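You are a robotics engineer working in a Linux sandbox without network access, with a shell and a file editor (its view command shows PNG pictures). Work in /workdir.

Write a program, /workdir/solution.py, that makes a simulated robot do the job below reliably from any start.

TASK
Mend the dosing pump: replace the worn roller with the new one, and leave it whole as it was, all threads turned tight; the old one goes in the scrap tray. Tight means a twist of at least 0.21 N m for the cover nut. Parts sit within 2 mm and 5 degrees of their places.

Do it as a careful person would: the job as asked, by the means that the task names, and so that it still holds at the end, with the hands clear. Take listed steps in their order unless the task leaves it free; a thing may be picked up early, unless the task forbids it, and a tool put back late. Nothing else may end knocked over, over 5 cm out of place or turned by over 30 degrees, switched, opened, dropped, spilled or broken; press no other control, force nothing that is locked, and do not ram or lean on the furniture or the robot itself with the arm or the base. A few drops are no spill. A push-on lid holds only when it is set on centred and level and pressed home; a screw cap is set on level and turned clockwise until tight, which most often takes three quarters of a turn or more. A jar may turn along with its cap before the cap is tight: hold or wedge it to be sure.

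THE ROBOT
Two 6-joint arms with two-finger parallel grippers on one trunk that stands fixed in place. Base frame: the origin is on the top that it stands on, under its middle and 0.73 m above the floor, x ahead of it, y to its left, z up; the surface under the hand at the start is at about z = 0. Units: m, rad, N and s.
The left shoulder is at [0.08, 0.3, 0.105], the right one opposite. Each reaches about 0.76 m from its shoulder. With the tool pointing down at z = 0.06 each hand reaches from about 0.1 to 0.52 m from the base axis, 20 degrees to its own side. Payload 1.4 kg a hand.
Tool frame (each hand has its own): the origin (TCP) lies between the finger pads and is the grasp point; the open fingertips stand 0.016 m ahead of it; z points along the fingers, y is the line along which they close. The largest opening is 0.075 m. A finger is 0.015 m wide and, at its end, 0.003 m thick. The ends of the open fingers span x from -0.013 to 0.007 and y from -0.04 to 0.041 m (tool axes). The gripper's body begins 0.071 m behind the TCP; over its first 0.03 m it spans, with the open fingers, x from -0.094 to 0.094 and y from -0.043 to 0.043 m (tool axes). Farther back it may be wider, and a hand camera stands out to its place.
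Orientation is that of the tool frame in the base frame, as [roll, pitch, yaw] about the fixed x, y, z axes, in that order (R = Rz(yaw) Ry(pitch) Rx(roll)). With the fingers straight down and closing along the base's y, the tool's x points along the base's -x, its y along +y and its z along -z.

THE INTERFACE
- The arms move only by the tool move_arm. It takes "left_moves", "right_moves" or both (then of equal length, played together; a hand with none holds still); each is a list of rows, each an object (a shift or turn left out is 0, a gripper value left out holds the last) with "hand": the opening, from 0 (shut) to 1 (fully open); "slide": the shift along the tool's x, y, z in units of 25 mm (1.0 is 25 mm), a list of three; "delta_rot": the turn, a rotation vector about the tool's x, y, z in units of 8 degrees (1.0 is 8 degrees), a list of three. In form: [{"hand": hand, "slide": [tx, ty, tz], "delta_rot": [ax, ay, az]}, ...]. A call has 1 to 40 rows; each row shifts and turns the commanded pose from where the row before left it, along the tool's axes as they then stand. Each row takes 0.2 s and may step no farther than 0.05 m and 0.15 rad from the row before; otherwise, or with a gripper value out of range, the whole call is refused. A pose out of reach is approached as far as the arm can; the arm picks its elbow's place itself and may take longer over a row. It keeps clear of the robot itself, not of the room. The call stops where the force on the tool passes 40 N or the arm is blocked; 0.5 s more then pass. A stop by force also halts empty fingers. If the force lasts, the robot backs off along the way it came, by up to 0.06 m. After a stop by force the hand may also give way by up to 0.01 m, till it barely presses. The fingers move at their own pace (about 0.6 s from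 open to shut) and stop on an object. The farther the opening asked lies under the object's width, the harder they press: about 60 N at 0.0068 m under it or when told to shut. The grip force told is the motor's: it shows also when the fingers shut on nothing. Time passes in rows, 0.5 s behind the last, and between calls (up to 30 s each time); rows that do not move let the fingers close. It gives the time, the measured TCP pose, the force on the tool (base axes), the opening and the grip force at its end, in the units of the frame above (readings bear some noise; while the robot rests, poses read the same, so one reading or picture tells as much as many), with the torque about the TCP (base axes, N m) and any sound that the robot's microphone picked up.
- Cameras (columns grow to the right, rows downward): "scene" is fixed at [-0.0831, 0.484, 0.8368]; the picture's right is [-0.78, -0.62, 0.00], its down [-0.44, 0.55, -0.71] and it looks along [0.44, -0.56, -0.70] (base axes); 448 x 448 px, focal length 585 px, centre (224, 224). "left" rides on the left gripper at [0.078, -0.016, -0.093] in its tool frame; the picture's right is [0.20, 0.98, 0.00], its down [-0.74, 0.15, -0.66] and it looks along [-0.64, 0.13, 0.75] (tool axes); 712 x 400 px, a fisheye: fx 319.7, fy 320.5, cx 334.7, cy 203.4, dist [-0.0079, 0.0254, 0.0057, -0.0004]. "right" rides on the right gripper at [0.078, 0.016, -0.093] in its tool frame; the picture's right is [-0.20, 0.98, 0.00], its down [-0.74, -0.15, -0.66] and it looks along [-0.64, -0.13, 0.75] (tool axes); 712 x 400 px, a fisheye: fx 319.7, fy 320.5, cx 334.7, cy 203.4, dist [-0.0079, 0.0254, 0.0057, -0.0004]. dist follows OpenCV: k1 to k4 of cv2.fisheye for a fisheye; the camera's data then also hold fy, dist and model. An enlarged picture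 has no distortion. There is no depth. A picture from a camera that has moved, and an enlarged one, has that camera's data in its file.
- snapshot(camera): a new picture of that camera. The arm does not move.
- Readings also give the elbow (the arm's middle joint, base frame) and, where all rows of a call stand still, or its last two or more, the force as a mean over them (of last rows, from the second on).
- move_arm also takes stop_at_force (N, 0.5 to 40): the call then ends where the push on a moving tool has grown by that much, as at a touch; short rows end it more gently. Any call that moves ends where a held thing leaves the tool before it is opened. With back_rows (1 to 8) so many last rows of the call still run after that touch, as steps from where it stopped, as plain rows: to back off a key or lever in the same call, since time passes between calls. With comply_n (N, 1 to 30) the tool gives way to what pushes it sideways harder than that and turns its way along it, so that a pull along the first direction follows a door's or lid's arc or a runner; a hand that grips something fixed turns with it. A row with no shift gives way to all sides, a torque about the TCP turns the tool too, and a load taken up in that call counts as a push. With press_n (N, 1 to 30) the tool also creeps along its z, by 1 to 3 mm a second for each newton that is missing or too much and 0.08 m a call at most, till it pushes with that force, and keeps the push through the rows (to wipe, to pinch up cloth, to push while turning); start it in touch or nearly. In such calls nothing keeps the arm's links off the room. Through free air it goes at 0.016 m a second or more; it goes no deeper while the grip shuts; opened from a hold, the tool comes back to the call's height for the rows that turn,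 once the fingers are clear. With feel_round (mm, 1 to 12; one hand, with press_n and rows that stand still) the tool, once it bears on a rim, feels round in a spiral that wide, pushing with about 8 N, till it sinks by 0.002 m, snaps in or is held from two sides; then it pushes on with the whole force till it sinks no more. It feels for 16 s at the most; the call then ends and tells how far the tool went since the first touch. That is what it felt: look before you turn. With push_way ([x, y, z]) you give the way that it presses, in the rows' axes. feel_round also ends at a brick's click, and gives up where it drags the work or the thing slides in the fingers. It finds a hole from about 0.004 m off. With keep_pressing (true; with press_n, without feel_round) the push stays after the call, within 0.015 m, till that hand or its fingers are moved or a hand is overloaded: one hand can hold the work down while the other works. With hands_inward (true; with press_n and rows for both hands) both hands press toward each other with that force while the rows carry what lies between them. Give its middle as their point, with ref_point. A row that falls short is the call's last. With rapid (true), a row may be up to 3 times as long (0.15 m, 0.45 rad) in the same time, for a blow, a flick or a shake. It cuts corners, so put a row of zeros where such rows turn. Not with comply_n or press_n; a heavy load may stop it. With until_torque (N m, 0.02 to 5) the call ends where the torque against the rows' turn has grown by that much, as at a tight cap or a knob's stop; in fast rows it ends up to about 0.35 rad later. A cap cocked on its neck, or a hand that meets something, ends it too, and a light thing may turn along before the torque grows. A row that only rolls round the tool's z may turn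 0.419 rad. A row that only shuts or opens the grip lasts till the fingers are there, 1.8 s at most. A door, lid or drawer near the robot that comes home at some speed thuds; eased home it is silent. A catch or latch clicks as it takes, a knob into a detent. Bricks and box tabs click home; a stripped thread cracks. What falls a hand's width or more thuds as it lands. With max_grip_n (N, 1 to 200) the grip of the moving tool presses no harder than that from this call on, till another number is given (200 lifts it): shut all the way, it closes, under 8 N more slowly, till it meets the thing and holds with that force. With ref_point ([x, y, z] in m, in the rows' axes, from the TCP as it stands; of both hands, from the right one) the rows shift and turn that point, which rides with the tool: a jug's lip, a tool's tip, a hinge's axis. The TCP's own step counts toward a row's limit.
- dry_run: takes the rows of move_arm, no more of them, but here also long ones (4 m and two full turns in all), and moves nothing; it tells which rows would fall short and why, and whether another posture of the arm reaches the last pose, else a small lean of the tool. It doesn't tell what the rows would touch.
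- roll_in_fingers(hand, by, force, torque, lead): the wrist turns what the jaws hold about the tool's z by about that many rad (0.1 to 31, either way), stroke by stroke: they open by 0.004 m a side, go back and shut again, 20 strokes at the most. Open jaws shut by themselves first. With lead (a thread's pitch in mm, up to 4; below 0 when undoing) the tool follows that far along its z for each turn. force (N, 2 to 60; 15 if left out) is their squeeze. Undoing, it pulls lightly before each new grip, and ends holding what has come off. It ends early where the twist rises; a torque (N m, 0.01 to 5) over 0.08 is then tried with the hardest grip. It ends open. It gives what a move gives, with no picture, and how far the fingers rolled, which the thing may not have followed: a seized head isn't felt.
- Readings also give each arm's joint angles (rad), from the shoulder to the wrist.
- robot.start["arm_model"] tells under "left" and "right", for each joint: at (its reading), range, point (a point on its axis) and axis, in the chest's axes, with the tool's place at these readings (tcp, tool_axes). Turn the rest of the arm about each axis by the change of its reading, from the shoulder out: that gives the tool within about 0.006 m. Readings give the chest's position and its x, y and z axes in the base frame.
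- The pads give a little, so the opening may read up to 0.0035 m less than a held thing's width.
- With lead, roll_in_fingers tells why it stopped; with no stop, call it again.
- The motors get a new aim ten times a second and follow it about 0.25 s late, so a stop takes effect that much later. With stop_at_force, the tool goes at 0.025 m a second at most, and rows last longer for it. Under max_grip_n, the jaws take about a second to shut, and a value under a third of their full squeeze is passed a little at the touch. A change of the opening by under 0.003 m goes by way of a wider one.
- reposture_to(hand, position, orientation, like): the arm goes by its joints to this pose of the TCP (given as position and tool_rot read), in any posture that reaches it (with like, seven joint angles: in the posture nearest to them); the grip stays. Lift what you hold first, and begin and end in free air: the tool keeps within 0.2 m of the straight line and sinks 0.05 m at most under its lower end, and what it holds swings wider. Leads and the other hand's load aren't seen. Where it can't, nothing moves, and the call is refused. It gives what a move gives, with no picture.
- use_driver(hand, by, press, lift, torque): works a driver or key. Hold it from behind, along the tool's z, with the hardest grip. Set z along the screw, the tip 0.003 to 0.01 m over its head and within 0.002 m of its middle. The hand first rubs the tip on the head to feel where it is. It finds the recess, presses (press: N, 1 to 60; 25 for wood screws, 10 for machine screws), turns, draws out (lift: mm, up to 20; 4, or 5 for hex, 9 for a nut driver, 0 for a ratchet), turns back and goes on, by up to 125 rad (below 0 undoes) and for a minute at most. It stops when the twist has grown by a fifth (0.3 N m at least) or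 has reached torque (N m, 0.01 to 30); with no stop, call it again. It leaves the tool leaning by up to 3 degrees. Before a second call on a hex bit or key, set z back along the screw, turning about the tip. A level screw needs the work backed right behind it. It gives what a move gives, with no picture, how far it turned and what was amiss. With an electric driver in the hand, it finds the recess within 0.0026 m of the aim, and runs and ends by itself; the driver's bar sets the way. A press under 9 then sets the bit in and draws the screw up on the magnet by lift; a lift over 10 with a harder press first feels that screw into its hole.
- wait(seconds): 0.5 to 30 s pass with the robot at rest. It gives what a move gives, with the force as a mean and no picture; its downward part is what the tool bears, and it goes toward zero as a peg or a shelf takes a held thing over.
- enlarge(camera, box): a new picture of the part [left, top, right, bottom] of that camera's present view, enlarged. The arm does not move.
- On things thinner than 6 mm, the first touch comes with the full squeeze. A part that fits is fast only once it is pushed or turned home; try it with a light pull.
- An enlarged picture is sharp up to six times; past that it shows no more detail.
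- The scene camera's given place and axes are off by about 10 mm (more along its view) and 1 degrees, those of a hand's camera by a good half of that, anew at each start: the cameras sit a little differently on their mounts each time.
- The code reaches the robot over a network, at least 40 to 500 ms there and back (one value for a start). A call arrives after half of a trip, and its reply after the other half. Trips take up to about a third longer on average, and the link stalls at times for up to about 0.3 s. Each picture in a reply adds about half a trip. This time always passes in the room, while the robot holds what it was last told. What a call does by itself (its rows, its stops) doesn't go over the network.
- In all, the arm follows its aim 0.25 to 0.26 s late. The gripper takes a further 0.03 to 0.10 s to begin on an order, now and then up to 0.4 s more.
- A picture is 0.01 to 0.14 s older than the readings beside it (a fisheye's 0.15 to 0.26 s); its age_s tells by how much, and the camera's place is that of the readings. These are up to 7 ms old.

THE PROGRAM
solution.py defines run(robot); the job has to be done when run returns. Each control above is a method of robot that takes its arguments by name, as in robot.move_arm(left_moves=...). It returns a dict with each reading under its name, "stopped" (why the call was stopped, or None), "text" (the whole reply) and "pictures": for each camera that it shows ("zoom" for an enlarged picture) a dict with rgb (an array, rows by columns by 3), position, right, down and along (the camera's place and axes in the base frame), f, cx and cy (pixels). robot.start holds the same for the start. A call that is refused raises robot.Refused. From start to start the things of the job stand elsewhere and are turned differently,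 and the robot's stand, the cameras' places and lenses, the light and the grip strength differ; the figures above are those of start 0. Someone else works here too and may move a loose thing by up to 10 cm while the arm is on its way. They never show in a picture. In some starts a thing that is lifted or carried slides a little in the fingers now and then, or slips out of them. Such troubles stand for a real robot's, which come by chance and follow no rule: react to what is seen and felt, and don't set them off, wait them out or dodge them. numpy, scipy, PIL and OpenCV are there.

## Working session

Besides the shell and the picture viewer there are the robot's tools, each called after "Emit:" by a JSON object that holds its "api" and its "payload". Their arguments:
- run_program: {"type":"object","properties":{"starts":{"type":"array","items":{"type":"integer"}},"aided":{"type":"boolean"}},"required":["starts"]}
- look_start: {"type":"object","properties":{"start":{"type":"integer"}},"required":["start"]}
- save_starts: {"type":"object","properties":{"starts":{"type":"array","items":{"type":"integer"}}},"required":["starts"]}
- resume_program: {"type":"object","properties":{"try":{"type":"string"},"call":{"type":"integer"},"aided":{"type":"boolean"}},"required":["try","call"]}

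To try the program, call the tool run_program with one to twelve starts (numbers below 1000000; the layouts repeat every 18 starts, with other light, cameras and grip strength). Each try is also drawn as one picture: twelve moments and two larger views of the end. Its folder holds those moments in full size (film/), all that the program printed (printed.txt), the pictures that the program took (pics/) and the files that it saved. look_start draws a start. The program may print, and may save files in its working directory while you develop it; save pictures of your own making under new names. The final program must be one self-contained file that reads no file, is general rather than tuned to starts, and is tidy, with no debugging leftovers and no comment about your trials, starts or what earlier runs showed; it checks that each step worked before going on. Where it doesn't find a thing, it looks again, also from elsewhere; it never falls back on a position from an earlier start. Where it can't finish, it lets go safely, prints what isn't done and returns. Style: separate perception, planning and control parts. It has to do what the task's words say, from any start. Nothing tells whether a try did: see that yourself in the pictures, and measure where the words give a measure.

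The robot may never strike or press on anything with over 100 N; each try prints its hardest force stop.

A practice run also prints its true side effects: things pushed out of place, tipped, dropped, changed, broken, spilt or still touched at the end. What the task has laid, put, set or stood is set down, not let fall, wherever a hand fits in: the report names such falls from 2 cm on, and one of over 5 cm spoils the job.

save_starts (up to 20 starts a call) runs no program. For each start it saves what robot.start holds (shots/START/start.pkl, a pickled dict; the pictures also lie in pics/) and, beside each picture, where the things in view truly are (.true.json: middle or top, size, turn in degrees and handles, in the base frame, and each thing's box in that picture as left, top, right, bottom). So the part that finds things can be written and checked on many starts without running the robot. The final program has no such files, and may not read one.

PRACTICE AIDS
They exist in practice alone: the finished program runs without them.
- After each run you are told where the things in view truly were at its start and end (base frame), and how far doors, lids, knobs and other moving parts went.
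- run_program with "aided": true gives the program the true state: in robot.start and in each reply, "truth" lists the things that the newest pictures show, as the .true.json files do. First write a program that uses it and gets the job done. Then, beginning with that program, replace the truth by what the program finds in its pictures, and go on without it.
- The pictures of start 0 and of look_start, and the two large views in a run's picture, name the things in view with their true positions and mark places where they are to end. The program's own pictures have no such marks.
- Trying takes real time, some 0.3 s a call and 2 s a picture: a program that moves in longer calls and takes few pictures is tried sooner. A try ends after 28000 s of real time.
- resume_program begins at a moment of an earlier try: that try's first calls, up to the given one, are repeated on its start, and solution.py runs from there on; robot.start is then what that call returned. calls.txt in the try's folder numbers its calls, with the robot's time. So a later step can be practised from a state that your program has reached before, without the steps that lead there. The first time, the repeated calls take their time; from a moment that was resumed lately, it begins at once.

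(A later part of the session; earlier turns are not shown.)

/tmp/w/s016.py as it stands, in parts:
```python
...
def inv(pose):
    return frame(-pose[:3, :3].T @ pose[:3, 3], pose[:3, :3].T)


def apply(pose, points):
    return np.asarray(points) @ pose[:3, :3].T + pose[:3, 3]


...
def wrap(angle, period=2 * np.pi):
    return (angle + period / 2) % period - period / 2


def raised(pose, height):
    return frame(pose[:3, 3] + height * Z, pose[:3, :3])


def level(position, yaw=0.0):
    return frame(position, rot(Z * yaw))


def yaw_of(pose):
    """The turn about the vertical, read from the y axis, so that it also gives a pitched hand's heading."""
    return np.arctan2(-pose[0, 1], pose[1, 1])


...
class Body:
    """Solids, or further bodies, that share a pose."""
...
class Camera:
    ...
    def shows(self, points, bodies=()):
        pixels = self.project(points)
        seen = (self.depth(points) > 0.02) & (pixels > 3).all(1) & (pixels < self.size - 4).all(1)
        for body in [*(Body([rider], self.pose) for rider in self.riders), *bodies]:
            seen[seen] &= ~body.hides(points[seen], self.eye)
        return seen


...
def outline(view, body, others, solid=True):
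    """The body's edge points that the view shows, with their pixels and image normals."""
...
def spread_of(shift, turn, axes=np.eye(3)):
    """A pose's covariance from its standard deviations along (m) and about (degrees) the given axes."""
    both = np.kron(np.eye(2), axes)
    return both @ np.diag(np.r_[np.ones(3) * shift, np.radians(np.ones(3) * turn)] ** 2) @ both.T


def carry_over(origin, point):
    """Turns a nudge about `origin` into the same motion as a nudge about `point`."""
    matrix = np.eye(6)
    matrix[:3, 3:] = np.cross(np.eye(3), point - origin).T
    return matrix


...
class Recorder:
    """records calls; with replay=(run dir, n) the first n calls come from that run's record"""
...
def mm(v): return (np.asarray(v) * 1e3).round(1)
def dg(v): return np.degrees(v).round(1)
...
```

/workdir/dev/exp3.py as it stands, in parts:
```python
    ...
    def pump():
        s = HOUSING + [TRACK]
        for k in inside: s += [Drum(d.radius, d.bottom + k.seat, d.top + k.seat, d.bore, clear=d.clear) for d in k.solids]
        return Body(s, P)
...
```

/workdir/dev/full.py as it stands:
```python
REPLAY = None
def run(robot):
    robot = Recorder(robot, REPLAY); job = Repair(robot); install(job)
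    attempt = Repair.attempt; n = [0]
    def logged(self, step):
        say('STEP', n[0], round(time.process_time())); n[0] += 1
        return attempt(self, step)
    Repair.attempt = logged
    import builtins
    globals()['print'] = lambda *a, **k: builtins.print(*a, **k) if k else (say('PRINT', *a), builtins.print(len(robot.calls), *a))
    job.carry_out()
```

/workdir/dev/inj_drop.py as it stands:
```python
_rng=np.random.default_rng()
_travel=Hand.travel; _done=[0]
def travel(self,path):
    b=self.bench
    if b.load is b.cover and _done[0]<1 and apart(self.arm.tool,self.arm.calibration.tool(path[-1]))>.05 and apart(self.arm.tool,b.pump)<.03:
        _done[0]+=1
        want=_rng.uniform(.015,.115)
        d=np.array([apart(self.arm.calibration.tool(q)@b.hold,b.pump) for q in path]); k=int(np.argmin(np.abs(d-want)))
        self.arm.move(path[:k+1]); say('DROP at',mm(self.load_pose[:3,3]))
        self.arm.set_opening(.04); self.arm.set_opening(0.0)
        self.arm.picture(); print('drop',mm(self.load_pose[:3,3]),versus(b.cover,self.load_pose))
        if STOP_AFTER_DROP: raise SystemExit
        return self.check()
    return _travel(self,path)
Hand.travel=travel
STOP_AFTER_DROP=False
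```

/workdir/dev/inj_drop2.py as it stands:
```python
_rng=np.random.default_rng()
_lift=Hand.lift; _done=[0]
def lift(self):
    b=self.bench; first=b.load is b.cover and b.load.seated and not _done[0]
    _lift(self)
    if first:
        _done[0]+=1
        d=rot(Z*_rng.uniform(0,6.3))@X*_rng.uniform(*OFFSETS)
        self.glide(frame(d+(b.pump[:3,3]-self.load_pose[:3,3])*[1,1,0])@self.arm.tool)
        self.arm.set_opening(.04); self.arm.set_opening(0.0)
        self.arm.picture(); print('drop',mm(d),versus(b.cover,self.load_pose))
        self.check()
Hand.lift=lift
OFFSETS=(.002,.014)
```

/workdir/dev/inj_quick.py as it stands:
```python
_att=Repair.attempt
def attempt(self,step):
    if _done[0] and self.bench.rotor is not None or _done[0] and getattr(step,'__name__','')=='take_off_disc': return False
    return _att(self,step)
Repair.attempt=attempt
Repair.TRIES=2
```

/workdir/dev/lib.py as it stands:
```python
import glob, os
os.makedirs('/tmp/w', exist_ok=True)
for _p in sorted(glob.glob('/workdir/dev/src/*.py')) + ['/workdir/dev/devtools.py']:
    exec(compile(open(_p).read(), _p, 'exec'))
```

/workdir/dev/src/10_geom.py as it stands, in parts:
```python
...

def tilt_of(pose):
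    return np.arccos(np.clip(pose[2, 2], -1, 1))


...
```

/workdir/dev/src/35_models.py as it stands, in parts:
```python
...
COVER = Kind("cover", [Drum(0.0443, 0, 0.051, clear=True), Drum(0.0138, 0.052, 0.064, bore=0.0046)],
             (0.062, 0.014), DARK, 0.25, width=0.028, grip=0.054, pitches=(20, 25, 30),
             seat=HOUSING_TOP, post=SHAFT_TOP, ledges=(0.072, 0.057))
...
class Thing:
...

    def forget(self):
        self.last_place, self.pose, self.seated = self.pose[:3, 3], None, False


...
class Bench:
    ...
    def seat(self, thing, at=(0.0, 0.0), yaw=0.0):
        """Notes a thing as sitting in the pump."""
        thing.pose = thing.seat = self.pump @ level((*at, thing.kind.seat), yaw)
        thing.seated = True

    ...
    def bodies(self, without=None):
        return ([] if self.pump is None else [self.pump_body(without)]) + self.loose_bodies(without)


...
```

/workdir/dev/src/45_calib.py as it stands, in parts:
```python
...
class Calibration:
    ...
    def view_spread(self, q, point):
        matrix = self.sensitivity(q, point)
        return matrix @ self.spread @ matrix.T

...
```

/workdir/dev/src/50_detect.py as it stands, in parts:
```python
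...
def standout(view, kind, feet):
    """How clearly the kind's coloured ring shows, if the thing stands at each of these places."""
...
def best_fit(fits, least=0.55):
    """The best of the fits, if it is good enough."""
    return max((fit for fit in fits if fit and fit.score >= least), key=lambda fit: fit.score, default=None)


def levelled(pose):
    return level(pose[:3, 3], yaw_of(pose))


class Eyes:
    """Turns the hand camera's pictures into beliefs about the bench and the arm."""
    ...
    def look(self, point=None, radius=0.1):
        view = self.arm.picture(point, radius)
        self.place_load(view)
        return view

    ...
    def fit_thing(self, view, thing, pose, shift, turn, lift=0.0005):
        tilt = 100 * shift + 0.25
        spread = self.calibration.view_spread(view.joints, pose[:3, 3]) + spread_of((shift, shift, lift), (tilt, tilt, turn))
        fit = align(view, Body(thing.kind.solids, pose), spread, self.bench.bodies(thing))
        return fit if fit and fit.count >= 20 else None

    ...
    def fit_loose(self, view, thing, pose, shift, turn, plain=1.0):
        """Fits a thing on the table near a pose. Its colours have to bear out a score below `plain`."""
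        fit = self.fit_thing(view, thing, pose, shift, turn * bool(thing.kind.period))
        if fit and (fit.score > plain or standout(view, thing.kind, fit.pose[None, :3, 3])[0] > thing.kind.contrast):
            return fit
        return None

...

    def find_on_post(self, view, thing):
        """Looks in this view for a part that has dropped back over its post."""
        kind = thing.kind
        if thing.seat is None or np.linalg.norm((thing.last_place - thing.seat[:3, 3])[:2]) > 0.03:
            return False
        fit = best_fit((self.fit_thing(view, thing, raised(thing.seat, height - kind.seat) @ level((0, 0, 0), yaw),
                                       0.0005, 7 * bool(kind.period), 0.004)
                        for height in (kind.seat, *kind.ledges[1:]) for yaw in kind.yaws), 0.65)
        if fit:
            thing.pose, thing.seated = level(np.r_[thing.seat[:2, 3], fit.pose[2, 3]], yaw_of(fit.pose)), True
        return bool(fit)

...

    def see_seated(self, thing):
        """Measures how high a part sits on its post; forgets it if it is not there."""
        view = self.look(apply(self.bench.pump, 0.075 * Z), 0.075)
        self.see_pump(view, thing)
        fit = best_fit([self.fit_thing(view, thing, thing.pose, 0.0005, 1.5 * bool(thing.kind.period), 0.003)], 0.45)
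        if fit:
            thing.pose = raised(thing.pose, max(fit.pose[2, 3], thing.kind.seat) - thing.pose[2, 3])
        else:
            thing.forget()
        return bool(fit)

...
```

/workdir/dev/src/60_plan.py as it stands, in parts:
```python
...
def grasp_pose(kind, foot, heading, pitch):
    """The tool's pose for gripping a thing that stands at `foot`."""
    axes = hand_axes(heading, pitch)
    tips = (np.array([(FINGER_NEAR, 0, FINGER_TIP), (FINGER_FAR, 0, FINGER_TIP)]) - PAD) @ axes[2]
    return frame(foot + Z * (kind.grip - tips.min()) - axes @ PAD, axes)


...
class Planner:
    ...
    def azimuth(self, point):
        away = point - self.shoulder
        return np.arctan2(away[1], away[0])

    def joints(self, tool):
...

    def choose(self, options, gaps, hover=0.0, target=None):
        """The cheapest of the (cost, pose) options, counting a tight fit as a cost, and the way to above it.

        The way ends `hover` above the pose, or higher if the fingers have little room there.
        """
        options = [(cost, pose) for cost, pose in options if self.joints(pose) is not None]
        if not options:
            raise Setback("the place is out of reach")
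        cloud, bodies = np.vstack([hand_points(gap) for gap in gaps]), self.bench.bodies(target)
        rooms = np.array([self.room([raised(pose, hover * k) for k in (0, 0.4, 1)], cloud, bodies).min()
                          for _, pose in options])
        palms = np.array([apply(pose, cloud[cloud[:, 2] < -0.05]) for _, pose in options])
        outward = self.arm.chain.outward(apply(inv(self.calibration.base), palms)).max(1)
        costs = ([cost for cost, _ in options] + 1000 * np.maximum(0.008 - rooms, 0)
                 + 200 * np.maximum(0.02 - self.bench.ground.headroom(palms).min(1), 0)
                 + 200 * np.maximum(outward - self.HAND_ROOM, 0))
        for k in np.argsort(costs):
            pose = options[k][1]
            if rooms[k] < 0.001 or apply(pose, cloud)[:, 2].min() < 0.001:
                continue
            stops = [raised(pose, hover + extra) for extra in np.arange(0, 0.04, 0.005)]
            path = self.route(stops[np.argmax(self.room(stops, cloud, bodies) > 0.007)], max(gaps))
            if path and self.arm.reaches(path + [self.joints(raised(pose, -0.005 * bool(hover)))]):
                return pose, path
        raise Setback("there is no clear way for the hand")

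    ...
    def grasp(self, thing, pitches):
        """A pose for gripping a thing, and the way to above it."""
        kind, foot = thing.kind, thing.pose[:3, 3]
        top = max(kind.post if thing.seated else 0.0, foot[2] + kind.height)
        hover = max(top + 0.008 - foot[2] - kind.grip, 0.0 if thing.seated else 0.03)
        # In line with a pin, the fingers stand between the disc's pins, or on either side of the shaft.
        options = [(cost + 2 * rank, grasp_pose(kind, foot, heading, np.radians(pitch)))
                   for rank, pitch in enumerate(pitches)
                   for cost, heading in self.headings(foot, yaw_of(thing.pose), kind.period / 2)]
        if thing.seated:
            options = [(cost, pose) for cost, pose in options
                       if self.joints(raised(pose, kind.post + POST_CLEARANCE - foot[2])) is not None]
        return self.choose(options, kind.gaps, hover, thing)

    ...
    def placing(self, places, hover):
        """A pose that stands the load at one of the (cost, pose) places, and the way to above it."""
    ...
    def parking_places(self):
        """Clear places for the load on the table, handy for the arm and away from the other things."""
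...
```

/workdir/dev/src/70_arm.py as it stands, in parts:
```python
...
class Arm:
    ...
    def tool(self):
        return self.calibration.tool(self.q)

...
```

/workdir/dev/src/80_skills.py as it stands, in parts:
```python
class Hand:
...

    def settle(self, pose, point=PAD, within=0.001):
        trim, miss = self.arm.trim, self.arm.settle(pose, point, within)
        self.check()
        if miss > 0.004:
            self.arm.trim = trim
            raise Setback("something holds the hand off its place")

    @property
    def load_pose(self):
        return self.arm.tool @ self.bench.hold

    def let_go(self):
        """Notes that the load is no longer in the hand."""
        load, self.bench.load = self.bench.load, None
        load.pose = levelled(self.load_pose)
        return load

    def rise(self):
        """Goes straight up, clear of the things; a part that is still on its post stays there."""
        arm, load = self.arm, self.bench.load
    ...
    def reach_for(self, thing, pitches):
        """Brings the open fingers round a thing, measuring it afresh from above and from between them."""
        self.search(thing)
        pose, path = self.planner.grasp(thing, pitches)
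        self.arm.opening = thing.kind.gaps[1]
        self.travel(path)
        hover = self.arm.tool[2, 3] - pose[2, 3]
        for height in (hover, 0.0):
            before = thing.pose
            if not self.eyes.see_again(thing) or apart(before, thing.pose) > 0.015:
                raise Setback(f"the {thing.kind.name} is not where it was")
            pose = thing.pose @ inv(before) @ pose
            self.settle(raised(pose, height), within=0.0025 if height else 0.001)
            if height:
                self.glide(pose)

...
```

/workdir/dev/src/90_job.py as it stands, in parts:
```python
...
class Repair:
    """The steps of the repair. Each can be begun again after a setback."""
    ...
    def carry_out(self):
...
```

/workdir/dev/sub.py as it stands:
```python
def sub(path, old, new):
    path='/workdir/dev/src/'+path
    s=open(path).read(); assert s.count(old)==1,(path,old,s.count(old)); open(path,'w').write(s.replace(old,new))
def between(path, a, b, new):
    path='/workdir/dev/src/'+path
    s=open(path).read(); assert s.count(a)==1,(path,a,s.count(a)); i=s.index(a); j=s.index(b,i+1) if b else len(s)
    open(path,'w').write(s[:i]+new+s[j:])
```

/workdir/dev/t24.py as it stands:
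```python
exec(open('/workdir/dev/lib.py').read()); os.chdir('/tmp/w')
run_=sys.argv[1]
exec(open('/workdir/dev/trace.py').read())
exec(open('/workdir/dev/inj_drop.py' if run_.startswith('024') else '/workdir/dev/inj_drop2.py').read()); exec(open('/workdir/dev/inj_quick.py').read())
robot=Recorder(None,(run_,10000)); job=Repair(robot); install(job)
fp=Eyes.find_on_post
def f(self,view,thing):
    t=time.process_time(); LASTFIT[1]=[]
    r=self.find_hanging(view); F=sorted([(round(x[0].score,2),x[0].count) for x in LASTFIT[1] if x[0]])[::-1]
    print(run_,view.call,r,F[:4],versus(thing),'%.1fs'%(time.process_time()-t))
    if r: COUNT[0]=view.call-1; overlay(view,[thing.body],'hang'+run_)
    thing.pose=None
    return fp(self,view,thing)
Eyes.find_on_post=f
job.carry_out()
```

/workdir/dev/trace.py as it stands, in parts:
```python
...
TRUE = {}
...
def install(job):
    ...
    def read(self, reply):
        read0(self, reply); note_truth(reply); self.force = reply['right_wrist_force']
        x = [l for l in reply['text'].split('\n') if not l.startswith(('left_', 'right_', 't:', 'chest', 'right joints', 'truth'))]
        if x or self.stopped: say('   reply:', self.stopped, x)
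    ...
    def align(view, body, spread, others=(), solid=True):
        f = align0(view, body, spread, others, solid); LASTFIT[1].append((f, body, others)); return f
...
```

```bash
cd /workdir/dev; sed -i "s#path='/workdir/dev/src/'+path#path='/workdir/dev/src/'+path.removesuffix('.py')+'.py'#" sub.py; PYTHONPATH=. python3 /tmp/e.py && {
(python3 t24.py 026_start50; python3 t24.py 026_start57;python3 t24.py 026_start58 ) > /tmp/o1 2>&1 & (python3 t24.py 026_start60; python3 t24.py 026_start61; python3 t24.py 024_start43) > /tmp/o2 2>&1; wait; cat /tmp/o1 /tmp/o2 | grep -v "Setback\|Not done\|^drop" | cut -c1-210 | head -70; }
```

```text
026_start50 139 True [(np.float64(0.76), 189), (np.float64(0.76), 188), (np.float64(0.75), 185), (np.float64(0.73), 180)] at [-17.5 -12.1  93.7] yaw 2.2 tilt 27.2 | err [-0.5 -0.1  0.7] true yaw -83.0 tilt 27 1
026_start50 142 True [(np.float64(0.83), 204), (np.float64(0.81), 200), (np.float64(0.81), 199), (np.float64(0.78), 193)] at [-17.8 -11.7  94. ] yaw 1.5 tilt 27.4 | err [-0.8  0.3  1. ] true yaw -83.0 tilt 27 1
026_start50 145 True [(np.float64(0.81), 196), (np.float64(0.81), 195), (np.float64(0.8), 194), (np.float64(0.76), 183)] at [-16.6 -12.4  94.2] yaw 3.4 tilt 27.1 | err [ 0.4 -0.4  1.2] true yaw -83.0 tilt 27 1.
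026_start50 148 False [(np.float64(0.44), 66), (np.float64(0.35), 58), (np.float64(0.35), 54), (np.float64(0.3), 55)] unknown true [-17. -12.  93.] tilt 27 1.2s
026_start50 151 True [(np.float64(0.8), 197), (np.float64(0.77), 189), (np.float64(0.77), 189), (np.float64(0.76), 187)] at [-17.6 -12.2  93.7] yaw 4.4 tilt 27.1 | err [-0.6 -0.2  0.7] true yaw -83.0 tilt 27 1.
026_start50 154 False [(np.float64(0.5), 59), (np.float64(0.44), 50), (np.float64(0.43), 49), (np.float64(0.38), 58)] unknown true [-17. -12.  93.] tilt 27 1.2s
026_start50 157 True [(np.float64(0.84), 205), (np.float64(0.83), 203), (np.float64(0.82), 202), (np.float64(0.79), 194)] at [-18.  -11.7  94.2] yaw 1.5 tilt 27.4 | err [-1.   0.3  1.2] true yaw -83.0 tilt 27 1
026_start50 160 True [(np.float64(0.78), 89), (np.float64(0.41), 61), (np.float64(0.39), 67), (np.float64(0.36), 65)] at [-16.8 -13.2  94. ] yaw 4.5 tilt 27.3 | err [ 0.2 -1.2  1. ] true yaw -83.0 tilt 27 1.2s
026_start57 119 True [(np.float64(0.72), 166), (np.float64(0.71), 165), (np.float64(0.61), 143), (np.float64(0.43), 97)] at [  4.    1.5 102.8] yaw -0.3 tilt 19.6 | err [-2.  -1.5  0.8] true yaw -101.0 tilt 21 
026_start57 122 True [(np.float64(0.81), 198), (np.float64(0.81), 198), (np.float64(0.81), 197), (np.float64(0.81), 196)] at [  4.9   2.4 102.6] yaw 1.9 tilt 20.7 | err [-1.1 -0.6  0.6] true yaw -101.0 tilt 21 
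026_start57 125 True [(np.float64(0.87), 153), (np.float64(0.87), 150), (np.float64(0.87), 150), (np.float64(0.86), 150)] at [  5.7   1.7 102.5] yaw 0.1 tilt 20.4 | err [-0.3 -1.3  0.5] true yaw -101.0 tilt 21 
026_start57 128 True [(np.float64(0.72), 118), (np.float64(0.7), 115), (np.float64(0.69), 113), (np.float64(0.68), 112)] at [  1.2   2.4 106. ] yaw 1.9 tilt 18.3 | err [-4.8 -0.6  4. ] true yaw -101.0 tilt 21 1
026_start57 131 True [(np.float64(0.7), 147), (np.float64(0.45), 101), (np.float64(0.43), 102), (np.float64(0.43), 99)] at [  4.4   1.4 103.1] yaw -0.3 tilt 19.2 | err [-1.6 -1.6  1.1] true yaw -101.0 tilt 21 1
026_start57 134 False [] unknown true [  6.   3. 102.] tilt 21 0.0s
026_start57 137 False [(np.float64(0.52), 85), (np.float64(0.5), 91), (np.float64(0.49), 70), (np.float64(0.46), 95)] unknown true [  6.   3. 102.] tilt 21 1.2s
026_start57 140 True [(np.float64(0.69), 114), (np.float64(0.69), 114), (np.float64(0.68), 112), (np.float64(0.67), 110)] at [ -2.1   2.6 108. ] yaw 2.8 tilt 18.8 | err [-8.1 -0.4  6. ] true yaw -101.0 tilt 21 
026_start58 113 True [(np.float64(0.79), 193), (np.float64(0.79), 193), (np.float64(0.78), 193), (np.float64(0.78), 191)] at [-19.6  -3.3  94.1] yaw 2.2 tilt 28.1 | err [-0.6 -0.3  0.1] true yaw -95.0 tilt 28 1
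026_start58 116 True [(np.float64(0.59), 85), (np.float64(0.56), 82), (np.float64(0.55), 91), (np.float64(0.55), 77)] at [-14.2   4.2  89.9] yaw -1.1 tilt 20.5 | err [ 4.8  7.2 -4.1] true yaw -95.0 tilt 28 1.1s
026_start58 119 True [(np.float64(0.82), 107), (np.float64(0.42), 40), (np.float64(0.42), 40), (np.float64(0.35), 44)] at [-19.1  -3.5  93.9] yaw 2.1 tilt 28.0 | err [-0.1 -0.5 -0.1] true yaw -95.0 tilt 28 1.1s
026_start58 122 False [(np.float64(0.49), 69), (np.float64(0.48), 68), (np.float64(0.47), 76), (np.float64(0.47), 63)] unknown true [-19.  -3.  94.] tilt 28 1.2s
026_start58 125 False [(np.float64(0.63), 36), (np.float64(0.61), 36)] unknown true [-19.  -3.  94.] tilt 28 0.2s
026_start58 128 True [(np.float64(0.78), 188), (np.float64(0.77), 188), (np.float64(0.77), 186), (np.float64(0.77), 186)] at [-19.3  -3.3  92.6] yaw -0.0 tilt 25.1 | err [-0.3 -0.3 -1.4] true yaw -95.0 tilt 28 
026_start58 131 True [(np.float64(0.65), 80), (np.float64(0.59), 92), (np.float64(0.59), 92), (np.float64(0.54), 78)] at [-14.6  -6.5  92.3] yaw -2.4 tilt 30.9 | err [ 4.4 -3.5 -1.7] true yaw -95.0 tilt 28 1.1s
026_start58 134 False [(np.float64(0.46), 63), (np.float64(0.45), 39), (np.float64(0.44), 68), (np.float64(0.44), 34)] unknown true [-19.  -3.  94.] tilt 28 1.2s
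026_start60 118 True [(np.float64(0.73), 181), (np.float64(0.73), 180), (np.float64(0.73), 179), (np.float64(0.71), 172)] at [ 3.8 20.4 94.5] yaw 4.2 tilt 27.0 | err [-1.2  0.4  1.5] true yaw -95.0 tilt 27 1.2s
026_start60 121 False [(np.float64(0.5), 116), (np.float64(0.48), 115), (np.float64(0.41), 97), (np.float64(0.41), 95)] unknown true [ 5. 20. 93.] tilt 27 1.2s
026_start60 124 True [(np.float64(0.79), 162), (np.float64(0.72), 149), (np.float64(0.7), 143), (np.float64(0.38), 81)] at [ 5.3 19.6 93.5] yaw 2.5 tilt 26.8 | err [ 0.3 -0.4  0.5] true yaw -95.0 tilt 27 1.2s
026_start60 127 False [(np.float64(0.5), 27), (np.float64(0.49), 23), (np.float64(0.26), 34), (np.float64(0.26), 32)] unknown true [ 5. 20. 93.] tilt 27 1.0s
026_start60 130 True [(np.float64(0.81), 149), (np.float64(0.8), 146), (np.float64(0.78), 144), (np.float64(0.76), 133)] at [ 5.6 19.6 93. ] yaw 1.5 tilt 27.3 | err [ 0.6 -0.4  0. ] true yaw -95.0 tilt 27 1.2s
026_start60 133 True [(np.float64(0.91), 21), (np.float64(0.86), 19), (np.float64(0.76), 56), (np.float64(0.72), 18)] at [ 4.7 19.9 93.5] yaw 1.4 tilt 27.1 | err [-0.3 -0.1  0.5] true yaw -95.0 tilt 27 0.8s
026_start60 136 False [(np.float64(0.36), 59), (np.float64(0.35), 82), (np.float64(0.34), 65), (np.float64(0.33), 55)] unknown true [ 5. 20. 93.] tilt 27 1.2s
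026_start60 139 True [(np.float64(0.82), 160), (np.float64(0.81), 158), (np.float64(0.8), 156), (np.float64(0.67), 126)] at [ 5.5 19.8 93.4] yaw 2.6 tilt 27.2 | err [ 0.5 -0.2  0.4] true yaw -95.0 tilt 27 1.2s
026_start61 118 True [(np.float64(0.76), 180), (np.float64(0.76), 180), (np.float64(0.75), 177), (np.float64(0.74), 177)] at [ 21.1 -11.3  93.1] yaw -3.5 tilt 25.3 | err [-0.9 -0.3  0.1] true yaw -77.0 tilt 25 
026_start61 121 True [(np.float64(0.76), 190), (np.float64(0.76), 190), (np.float64(0.75), 186), (np.float64(0.74), 184)] at [ 21.3 -11.   92.8] yaw -2.3 tilt 24.9 | err [-0.7  0.  -0.2] true yaw -77.0 tilt 25 
026_start61 124 True [(np.float64(0.8), 161), (np.float64(0.79), 160), (np.float64(0.79), 160), (np.float64(0.79), 159)] at [ 21.1 -11.4  93. ] yaw -3.4 tilt 25.1 | err [-0.9 -0.4 -0. ] true yaw -77.0 tilt 25 1
026_start61 127 True [(np.float64(0.79), 137), (np.float64(0.79), 137), (np.float64(0.78), 136), (np.float64(0.78), 135)] at [ 21.5 -11.1  92.6] yaw -1.4 tilt 25.1 | err [-0.5 -0.1 -0.4] true yaw -77.0 tilt 25 
026_start61 130 True [(np.float64(0.75), 120), (np.float64(0.74), 119), (np.float64(0.74), 119), (np.float64(0.48), 41)] at [ 20.8 -13.1  93.9] yaw -2.8 tilt 26.0 | err [-1.2 -2.1  0.9] true yaw -77.0 tilt 25 0
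026_start61 133 True [(np.float64(0.78), 166), (np.float64(0.78), 165), (np.float64(0.78), 165), (np.float64(0.78), 165)] at [ 21.  -11.5  93. ] yaw -2.4 tilt 25.2 | err [-1.  -0.5 -0. ] true yaw -77.0 tilt 25 
026_start61 136 True [(np.float64(0.77), 182), (np.float64(0.76), 180), (np.float64(0.76), 180), (np.float64(0.75), 178)] at [ 21.2 -10.6  93.3] yaw -1.3 tilt 24.9 | err [-0.8  0.4  0.3] true yaw -77.0 tilt 25 
026_start61 139 True [(np.float64(0.71), 175), (np.float64(0.71), 173), (np.float64(0.7), 171), (np.float64(0.32), 78)] at [ 21.5 -11.2  92.9] yaw -3.5 tilt 25.5 | err [-0.5 -0.2 -0.1] true yaw -77.0 tilt 25 1.
024_start43 118 True [(np.float64(0.76), 192), (np.float64(0.76), 192), (np.float64(0.75), 190), (np.float64(0.75), 189)] at [  7.1 -27.5  93.1] yaw -1.1 tilt 25.4 | err [ 0.1 -0.5  0.1] true yaw -93.0 tilt 26 
024_start43 121 True [(np.float64(0.76), 184), (np.float64(0.74), 180), (np.float64(0.72), 175), (np.float64(0.45), 100)] at [  7.7 -27.6  92.5] yaw -1.2 tilt 25.0 | err [ 0.7 -0.6 -0.5] true yaw -93.0 tilt 26 
024_start43 124 False [(np.float64(0.4), 57), (np.float64(0.4), 47), (np.float64(0.36), 53), (np.float64(0.33), 52)] unknown true [  7. -27.  93.] tilt 26 1.2s
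024_start43 127 True [(np.float64(0.74), 172), (np.float64(0.74), 172), (np.float64(0.74), 171), (np.float64(0.73), 171)] at [  6.4 -27.8  93.5] yaw -2.5 tilt 25.9 | err [-0.6 -0.8  0.5] true yaw -93.0 tilt 26 
024_start43 130 False [(np.float64(0.39), 55), (np.float64(0.39), 52), (np.float64(0.37), 41), (np.float64(0.37), 40)] unknown true [  7. -27.  93.] tilt 26 1.3s
024_start43 133 True [(np.float64(0.78), 190), (np.float64(0.77), 189), (np.float64(0.74), 183), (np.float64(0.67), 159)] at [  7.6 -27.1  92.4] yaw -1.1 tilt 25.6 | err [ 0.6 -0.1 -0.6] true yaw -93.0 tilt 26 
024_start43 136 True [(np.float64(0.79), 196), (np.float64(0.78), 192), (np.float64(0.78), 191), (np.float64(0.77), 189)] at [  7.5 -27.2  93. ] yaw -1.2 tilt 24.9 | err [ 0.5 -0.2 -0. ] true yaw -93.0 tilt 26 
024_start43 139 True [(np.float64(0.72), 152), (np.float64(0.72), 150), (np.float64(0.71), 148), (np.float64(0.7), 146)] at [  6.9 -27.7  93.2] yaw -0.3 tilt 25.7 | err [-0.1 -0.7  0.2] true yaw -93.0 tilt 26 1
```

```bash
cd /workdir/dev; cat > /tmp/e.py <<'E'
from sub import *
sub('50_detect','''def levelled(pose):
    return level(pose[:3, 3], yaw_of(pose))


''','')
sub('10_geom','''def tilt_of(pose):''','''def levelled(pose):
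    return level(pose[:3, 3], yaw_of(pose))


def tilt_of(pose):''')
between('50_detect','    def find_on_post(self','    def see_seated(self','''    def fit_askew(self, view, thing, pose):
        """Fits a thing whose lean is known only roughly."""
        shift = carry_over(apply(pose, Z * thing.kind.patch[0]), pose[:3, 3])
        spread = self.calibration.view_spread(view.joints, pose[:3, 3]) + shift @ spread_of(0.003, (4, 4, 0)) @ shift.T
        fit = align(view, Body(thing.kind.solids, pose), spread, self.bench.bodies(thing))
        return fit if fit and fit.count >= 40 else None

    def find_hanging(self, view):
        """Looks in this view for the cover hanging askew on the shaft, where something as dark as its knob shows."""
        cover, poses = self.bench.cover, self.bench.pump @ HANGING
        knobs = poses[:, :3, 3] + COVER.patch[0] * poses[:, :3, 2]
        darkness = standout(view, COVER, knobs - COVER.patch[0] * Z) * view.shows(knobs)
        fit = best_fit((self.fit_askew(view, cover, poses[k]) for k in np.argsort(-darkness)[:8]), 0.68)
        if fit:
            cover.pose = fit.pose
        return bool(fit)

    def find_on_post(self, view, thing):
        """Looks in this view for a part that has dropped back over its post."""
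        kind = thing.kind
        if thing.seat is None or np.linalg.norm((thing.last_place - thing.seat[:3, 3])[:2]) > 0.08:
            return False
        fit = best_fit((self.fit_thing(view, thing, raised(thing.seat, height - kind.seat) @ level((0, 0, 0), yaw),
                                       0.0005, 7 * bool(kind.period), 0.004)
                        for height in (kind.seat, *kind.ledges[1:]) for yaw in kind.yaws), 0.65)
        if fit:
            thing.pose, thing.seated = level(np.r_[thing.seat[:2, 3], fit.pose[2, 3]], yaw_of(fit.pose)), True
        return bool(fit) or (kind is COVER and self.find_hanging(view))

    def see_again(self, thing):
        """Measures a thing from close by, unless it is hidden; forgets it if it has gone."""
        if thing.seated:
            return self.see_seated(thing)
        view = self.look(apply(thing.pose, Z * thing.kind.patch[0]), 0.045 + thing.kind.patch[1])
        if len(outline(view, thing.body, self.bench.bodies(thing))[0]) < 35:
            return True
        askew = tilt_of(thing.pose) > 0.01
        fit = best_fit([self.fit_askew(view, thing, thing.pose)] if askew else
                       [self.fit_loose(view, thing, thing.pose, shift, 4, 0.7) for shift in (0.002, 0.005)])
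        if fit:
            thing.pose = fit.pose if askew else levelled(fit.pose)
        else:
            thing.missed_at.append(thing.pose[:3, 3])
            thing.forget()
        return bool(fit)

''')
sub('60_plan','def choose(self, options, gaps, hover=0.0, target=None):','def choose(self, options, gaps, hover=0.0, target=None, up=Z):')
sub('60_plan','raised(pose, hover * k) for','raised(pose, hover * k, up) for')
sub('60_plan','raised(pose, hover + extra) for','raised(pose, hover + extra, up) for')
sub('60_plan','''        # In line with a pin''','''        lean = thing.pose @ inv(levelled(thing.pose))
        # In line with a pin''')
sub('60_plan','rank, grasp_pose(kind, foot, heading, np.radians(pitch)))','rank, lean @ grasp_pose(kind, foot, heading, np.radians(pitch)))')
sub('60_plan','return self.choose(options, kind.gaps, hover, thing)','return self.choose(options, kind.gaps, hover, thing, thing.pose[:3, 2])')
sub('80_skills','hover = self.arm.tool[2, 3] - pose[2, 3]','hover = (self.arm.tool - pose)[:3, 3] @ thing.pose[:3, 2]')
sub('80_skills','self.settle(raised(pose, height), within=0.0025','self.settle(raised(pose, height, thing.pose[:3, 2]), within=0.0025')
E
PYTHONPATH=. python3 /tmp/e.py
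cat > t25.py <<'E'
exec(open('/workdir/dev/lib.py').read()); os.chdir('/tmp/w')
run_=sys.argv[1]
exec(open('/workdir/dev/trace.py').read())
exec(open('/workdir/dev/inj_drop2.py').read()); exec(open('/workdir/dev/inj_quick.py').read())
robot=Recorder(None,(run_,10000)); job=Repair(robot); install(job)
def f(self,view,thing):
    arm,b,P=job.arm,job.bench,job.planner; arm.reaches=lambda p: all(q is not None for q in p); q0=arm.q; out=[]
    for k in [*range(1,180,15),*range(3,180,15)]:
        arm.q=q0; b.load=None; thing.pose=b.pump@HANGING[k]; arm.gap=.075
        try:
            pose,path=P.grasp(thing,thing.kind.pitches)
            s='%d/%d:g%.0f,%.0f'%(k//5*10,k%5,dg(np.pi-tilt_of(pose)),dg(wrap(yaw_of(pose)-P.azimuth(pose[:3,3]))))
            b.load,b.hold=thing,inv(pose)@thing.pose; arm.q=P.joints(raised(pose,.025)); arm.gap=.027; arm.opening=0
            if arm.q is None: out.append(s+' NOLIFT'); continue
            try: P.placing(P.parking_places(),.03)
            except Setback as e: s+=' NOPARK'
        except Setback as e: s='%d/%d:NOGRASP'%(k//5*10,k%5)
        out.append(s)
    print(run_,mm(TRUE['pump']),' | '.join(out)); raise SystemExit
Eyes.find_on_post=f
job.carry_out()
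E
(python3 t25.py 026_start50; python3 t25.py 026_start57 ) > /tmp/o1 2>&1 & (python3 t25.py 026_start60; python3 t25.py 026_start61) > /tmp/o2 2>&1; wait; cat /tmp/o1 /tmp/o2 | grep -v "Setback\|Not done\|^drop" | cut -c1-1210 | head -30
```

```text
026_start50 [335. -60.   0.] 0/1:g21,4 | 30/1:g11,4 | 60/1:g11,4 | 90/1:g18,4 | 120/1:g15,33 | 150/1:g35,-16 | 180/1:g38,-0 | 210/1:g41,2 | 240/1:g41,6 | 270/1:g38,9 | 300/1:g35,24 | 330/1:g15,-25 | 0/3:g21,5 | 30/3:NOGRASP | 60/3:NOGRASP | 90/3:g21,3 | 120/3:g28,-0 | 150/3:g36,-3 | 180/3:g42,-3 | 210/3:g46,1 | 240/3:g46,35 | 270/3:g42,12 | 300/3:g36,12 | 330/3:g28,8
026_start57 [ 335. -110.    0.] 0/1:g12,-6 | 30/1:g9,-6 | 60/1:g7,8 | 90/1:g15,8 | 120/1:g35,-42 | 150/1:g35,-12 | 180/1:g40,-10 | 210/1:g38,-50 | 240/1:g40,54 | 270/1:g35,-1 | 300/1:g35,29 | 330/1:g15,-20 | 0/3:g14,-5 | 30/3:NOGRASP | 60/3:g14,-6 | 90/3:g25,-9 | 120/3:g28,4 | 150/3:g36,1 | 180/3:g46,-41 | 210/3:g32,-98 | 240/3:g40,84 | 270/3:g40,2 | 300/3:g36,17 | 330/3:g23,-3
026_start60 [ 335. -160.    0.] 0/1:g12,4 | 30/1:g9,4 | 60/1:g12,4 | 90/1:g15,18 | 120/1:g35,-32 | 150/1:g35,-1 | 180/1:g41,-42 | 210/1:g29,-86 | 240/1:g41,51 | 270/1:g35,9 | 300/1:g35,40 | 330/1:g15,-10 | 0/3:g14,4 | 30/3:g4,4 | 60/3:g14,3 | 90/3:g23,1 | 120/3:g32,-3 | 150/3:g40,-5 | 180/3:g42,-72 | 210/3:NOGRASP | 240/3:g44,66 | 270/3:g40,13 | 300/3:g32,11 | 330/3:g18,-9
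026_start61 [ 285. -110.    0.] 0/1:g10,-9 | 30/1:g7,5 | 60/1:g7,5 | 90/1:g15,4 | 120/1:g15,33 | 150/1:g35,-16 | 180/1:g41,-43 | 210/1:g32,-85 | 240/1:g40,80 | 270/1:g40,25 | 300/1:g35,26 | 330/1:g15,-23 | 0/3:g19,6 | 30/3:g4,-9 | 60/3:g8,4 | 90/3:g19,3 | 120/3:g28,-0 | 150/3:g36,-4 | 180/3:g44,-73 | 210/3:NOGRASP | 240/3:NOGRASP | 270/3:g46,43 | 300/3:g36,14 | 330/3:g28,10
```

```bash
cd /workdir/dev; cat > /tmp/e.py <<'E'
from sub import *
sub('35_models','''    def forget(self):''','''    @property
    def askew(self):
        return tilt_of(self.pose) > 0.01

    def forget(self):''')
sub('50_detect','''        askew = tilt_of(thing.pose) > 0.01
        fit = best_fit([self.fit_askew(view, thing, thing.pose)] if askew else''','''        fit = best_fit([self.fit_askew(view, thing, thing.pose)] if thing.askew else''')
sub('50_detect','fit.pose if askew else','fit.pose if thing.askew else')
sub('60_plan','for rank, pitch in enumerate(pitches)','for rank, pitch in enumerate([*pitches, 10, 40] if thing.askew else pitches)')
E
PYTHONPATH=. python3 /tmp/e.py; sed -i 's/\[\*range(1,180,15),\*range(3,180,15)\]/[*range(3,180,10)]/' t25.py
(python3 t25.py 026_start50; python3 t25.py 026_start57 ) > /tmp/o1 2>&1 & (python3 t25.py 026_start60; python3 t25.py 026_start61) > /tmp/o2 2>&1; wait; cat /tmp/o1 /tmp/o2 | grep -v "Setback\|Not done\|^drop" | cut -c1-1210 | head -30; sed -i 's/TRIES=2/TRIES=4/' inj_quick.py; sed -i 's/OFFSETS=.*/OFFSETS=(.005,.02)/' inj_drop2.py;  python3 build.py devtools.py trace.py inj_drop2.py inj_quick.py full.py
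```

```text
026_start50 [335. -60.   0.] 0/3:g21,5 | 20/3:g19,4 | 40/3:g14,4 | 60/3:g16,4 | 80/3:g17,3 | 100/3:g23,2 | 120/3:g28,-0 | 140/3:g34,-2 | 160/3:g39,-4 | 180/3:g42,-3 | 200/3:g45,-1 | 220/3:g43,-38 | 240/3:g46,35 | 260/3:g44,11 | 280/3:g41,12 | 300/3:g36,12 | 320/3:g31,9 | 340/3:g27,6
026_start57 [ 335. -110.    0.] 0/3:g14,-5 | 20/3:g15,-6 | 40/3:g15,-6 | 60/3:g14,-6 | 80/3:g15,7 | 100/3:g22,6 | 120/3:g28,4 | 140/3:g34,2 | 160/3:g39,0 | 180/3:g46,-41 | 200/3:g36,-9 | 220/3:g25,-114 | 240/3:g40,84 | 260/3:g45,31 | 280/3:g38,2 | 300/3:g36,17 | 320/3:g26,-2 | 340/3:g21,-4
026_start60 [ 335. -160.    0.] 0/3:g14,4 | 20/3:g6,4 | 40/3:g6,4 | 60/3:g14,3 | 80/3:g21,2 | 100/3:g26,-0 | 120/3:g32,-3 | 140/3:g38,-5 | 160/3:g42,-4 | 180/3:g42,-72 | 200/3:g42,-86 | 220/3:NOGRASP | 240/3:g44,66 | 260/3:g42,13 | 280/3:g38,13 | 300/3:g32,11 | 320/3:g26,8 | 340/3:g21,6
026_start61 [ 285. -110.    0.] 0/3:g19,6 | 20/3:g12,5 | 40/3:g6,-9 | 60/3:g8,4 | 80/3:g15,4 | 100/3:g22,2 | 120/3:g28,-0 | 140/3:g34,-3 | 160/3:g39,-4 | 180/3:g44,-73 | 200/3:g60,-71 | 220/3:NOGRASP | 240/3:NOGRASP | 260/3:g45,68 | 280/3:g41,15 | 300/3:g36,14 | 320/3:g31,12 | 340/3:g25,9
```

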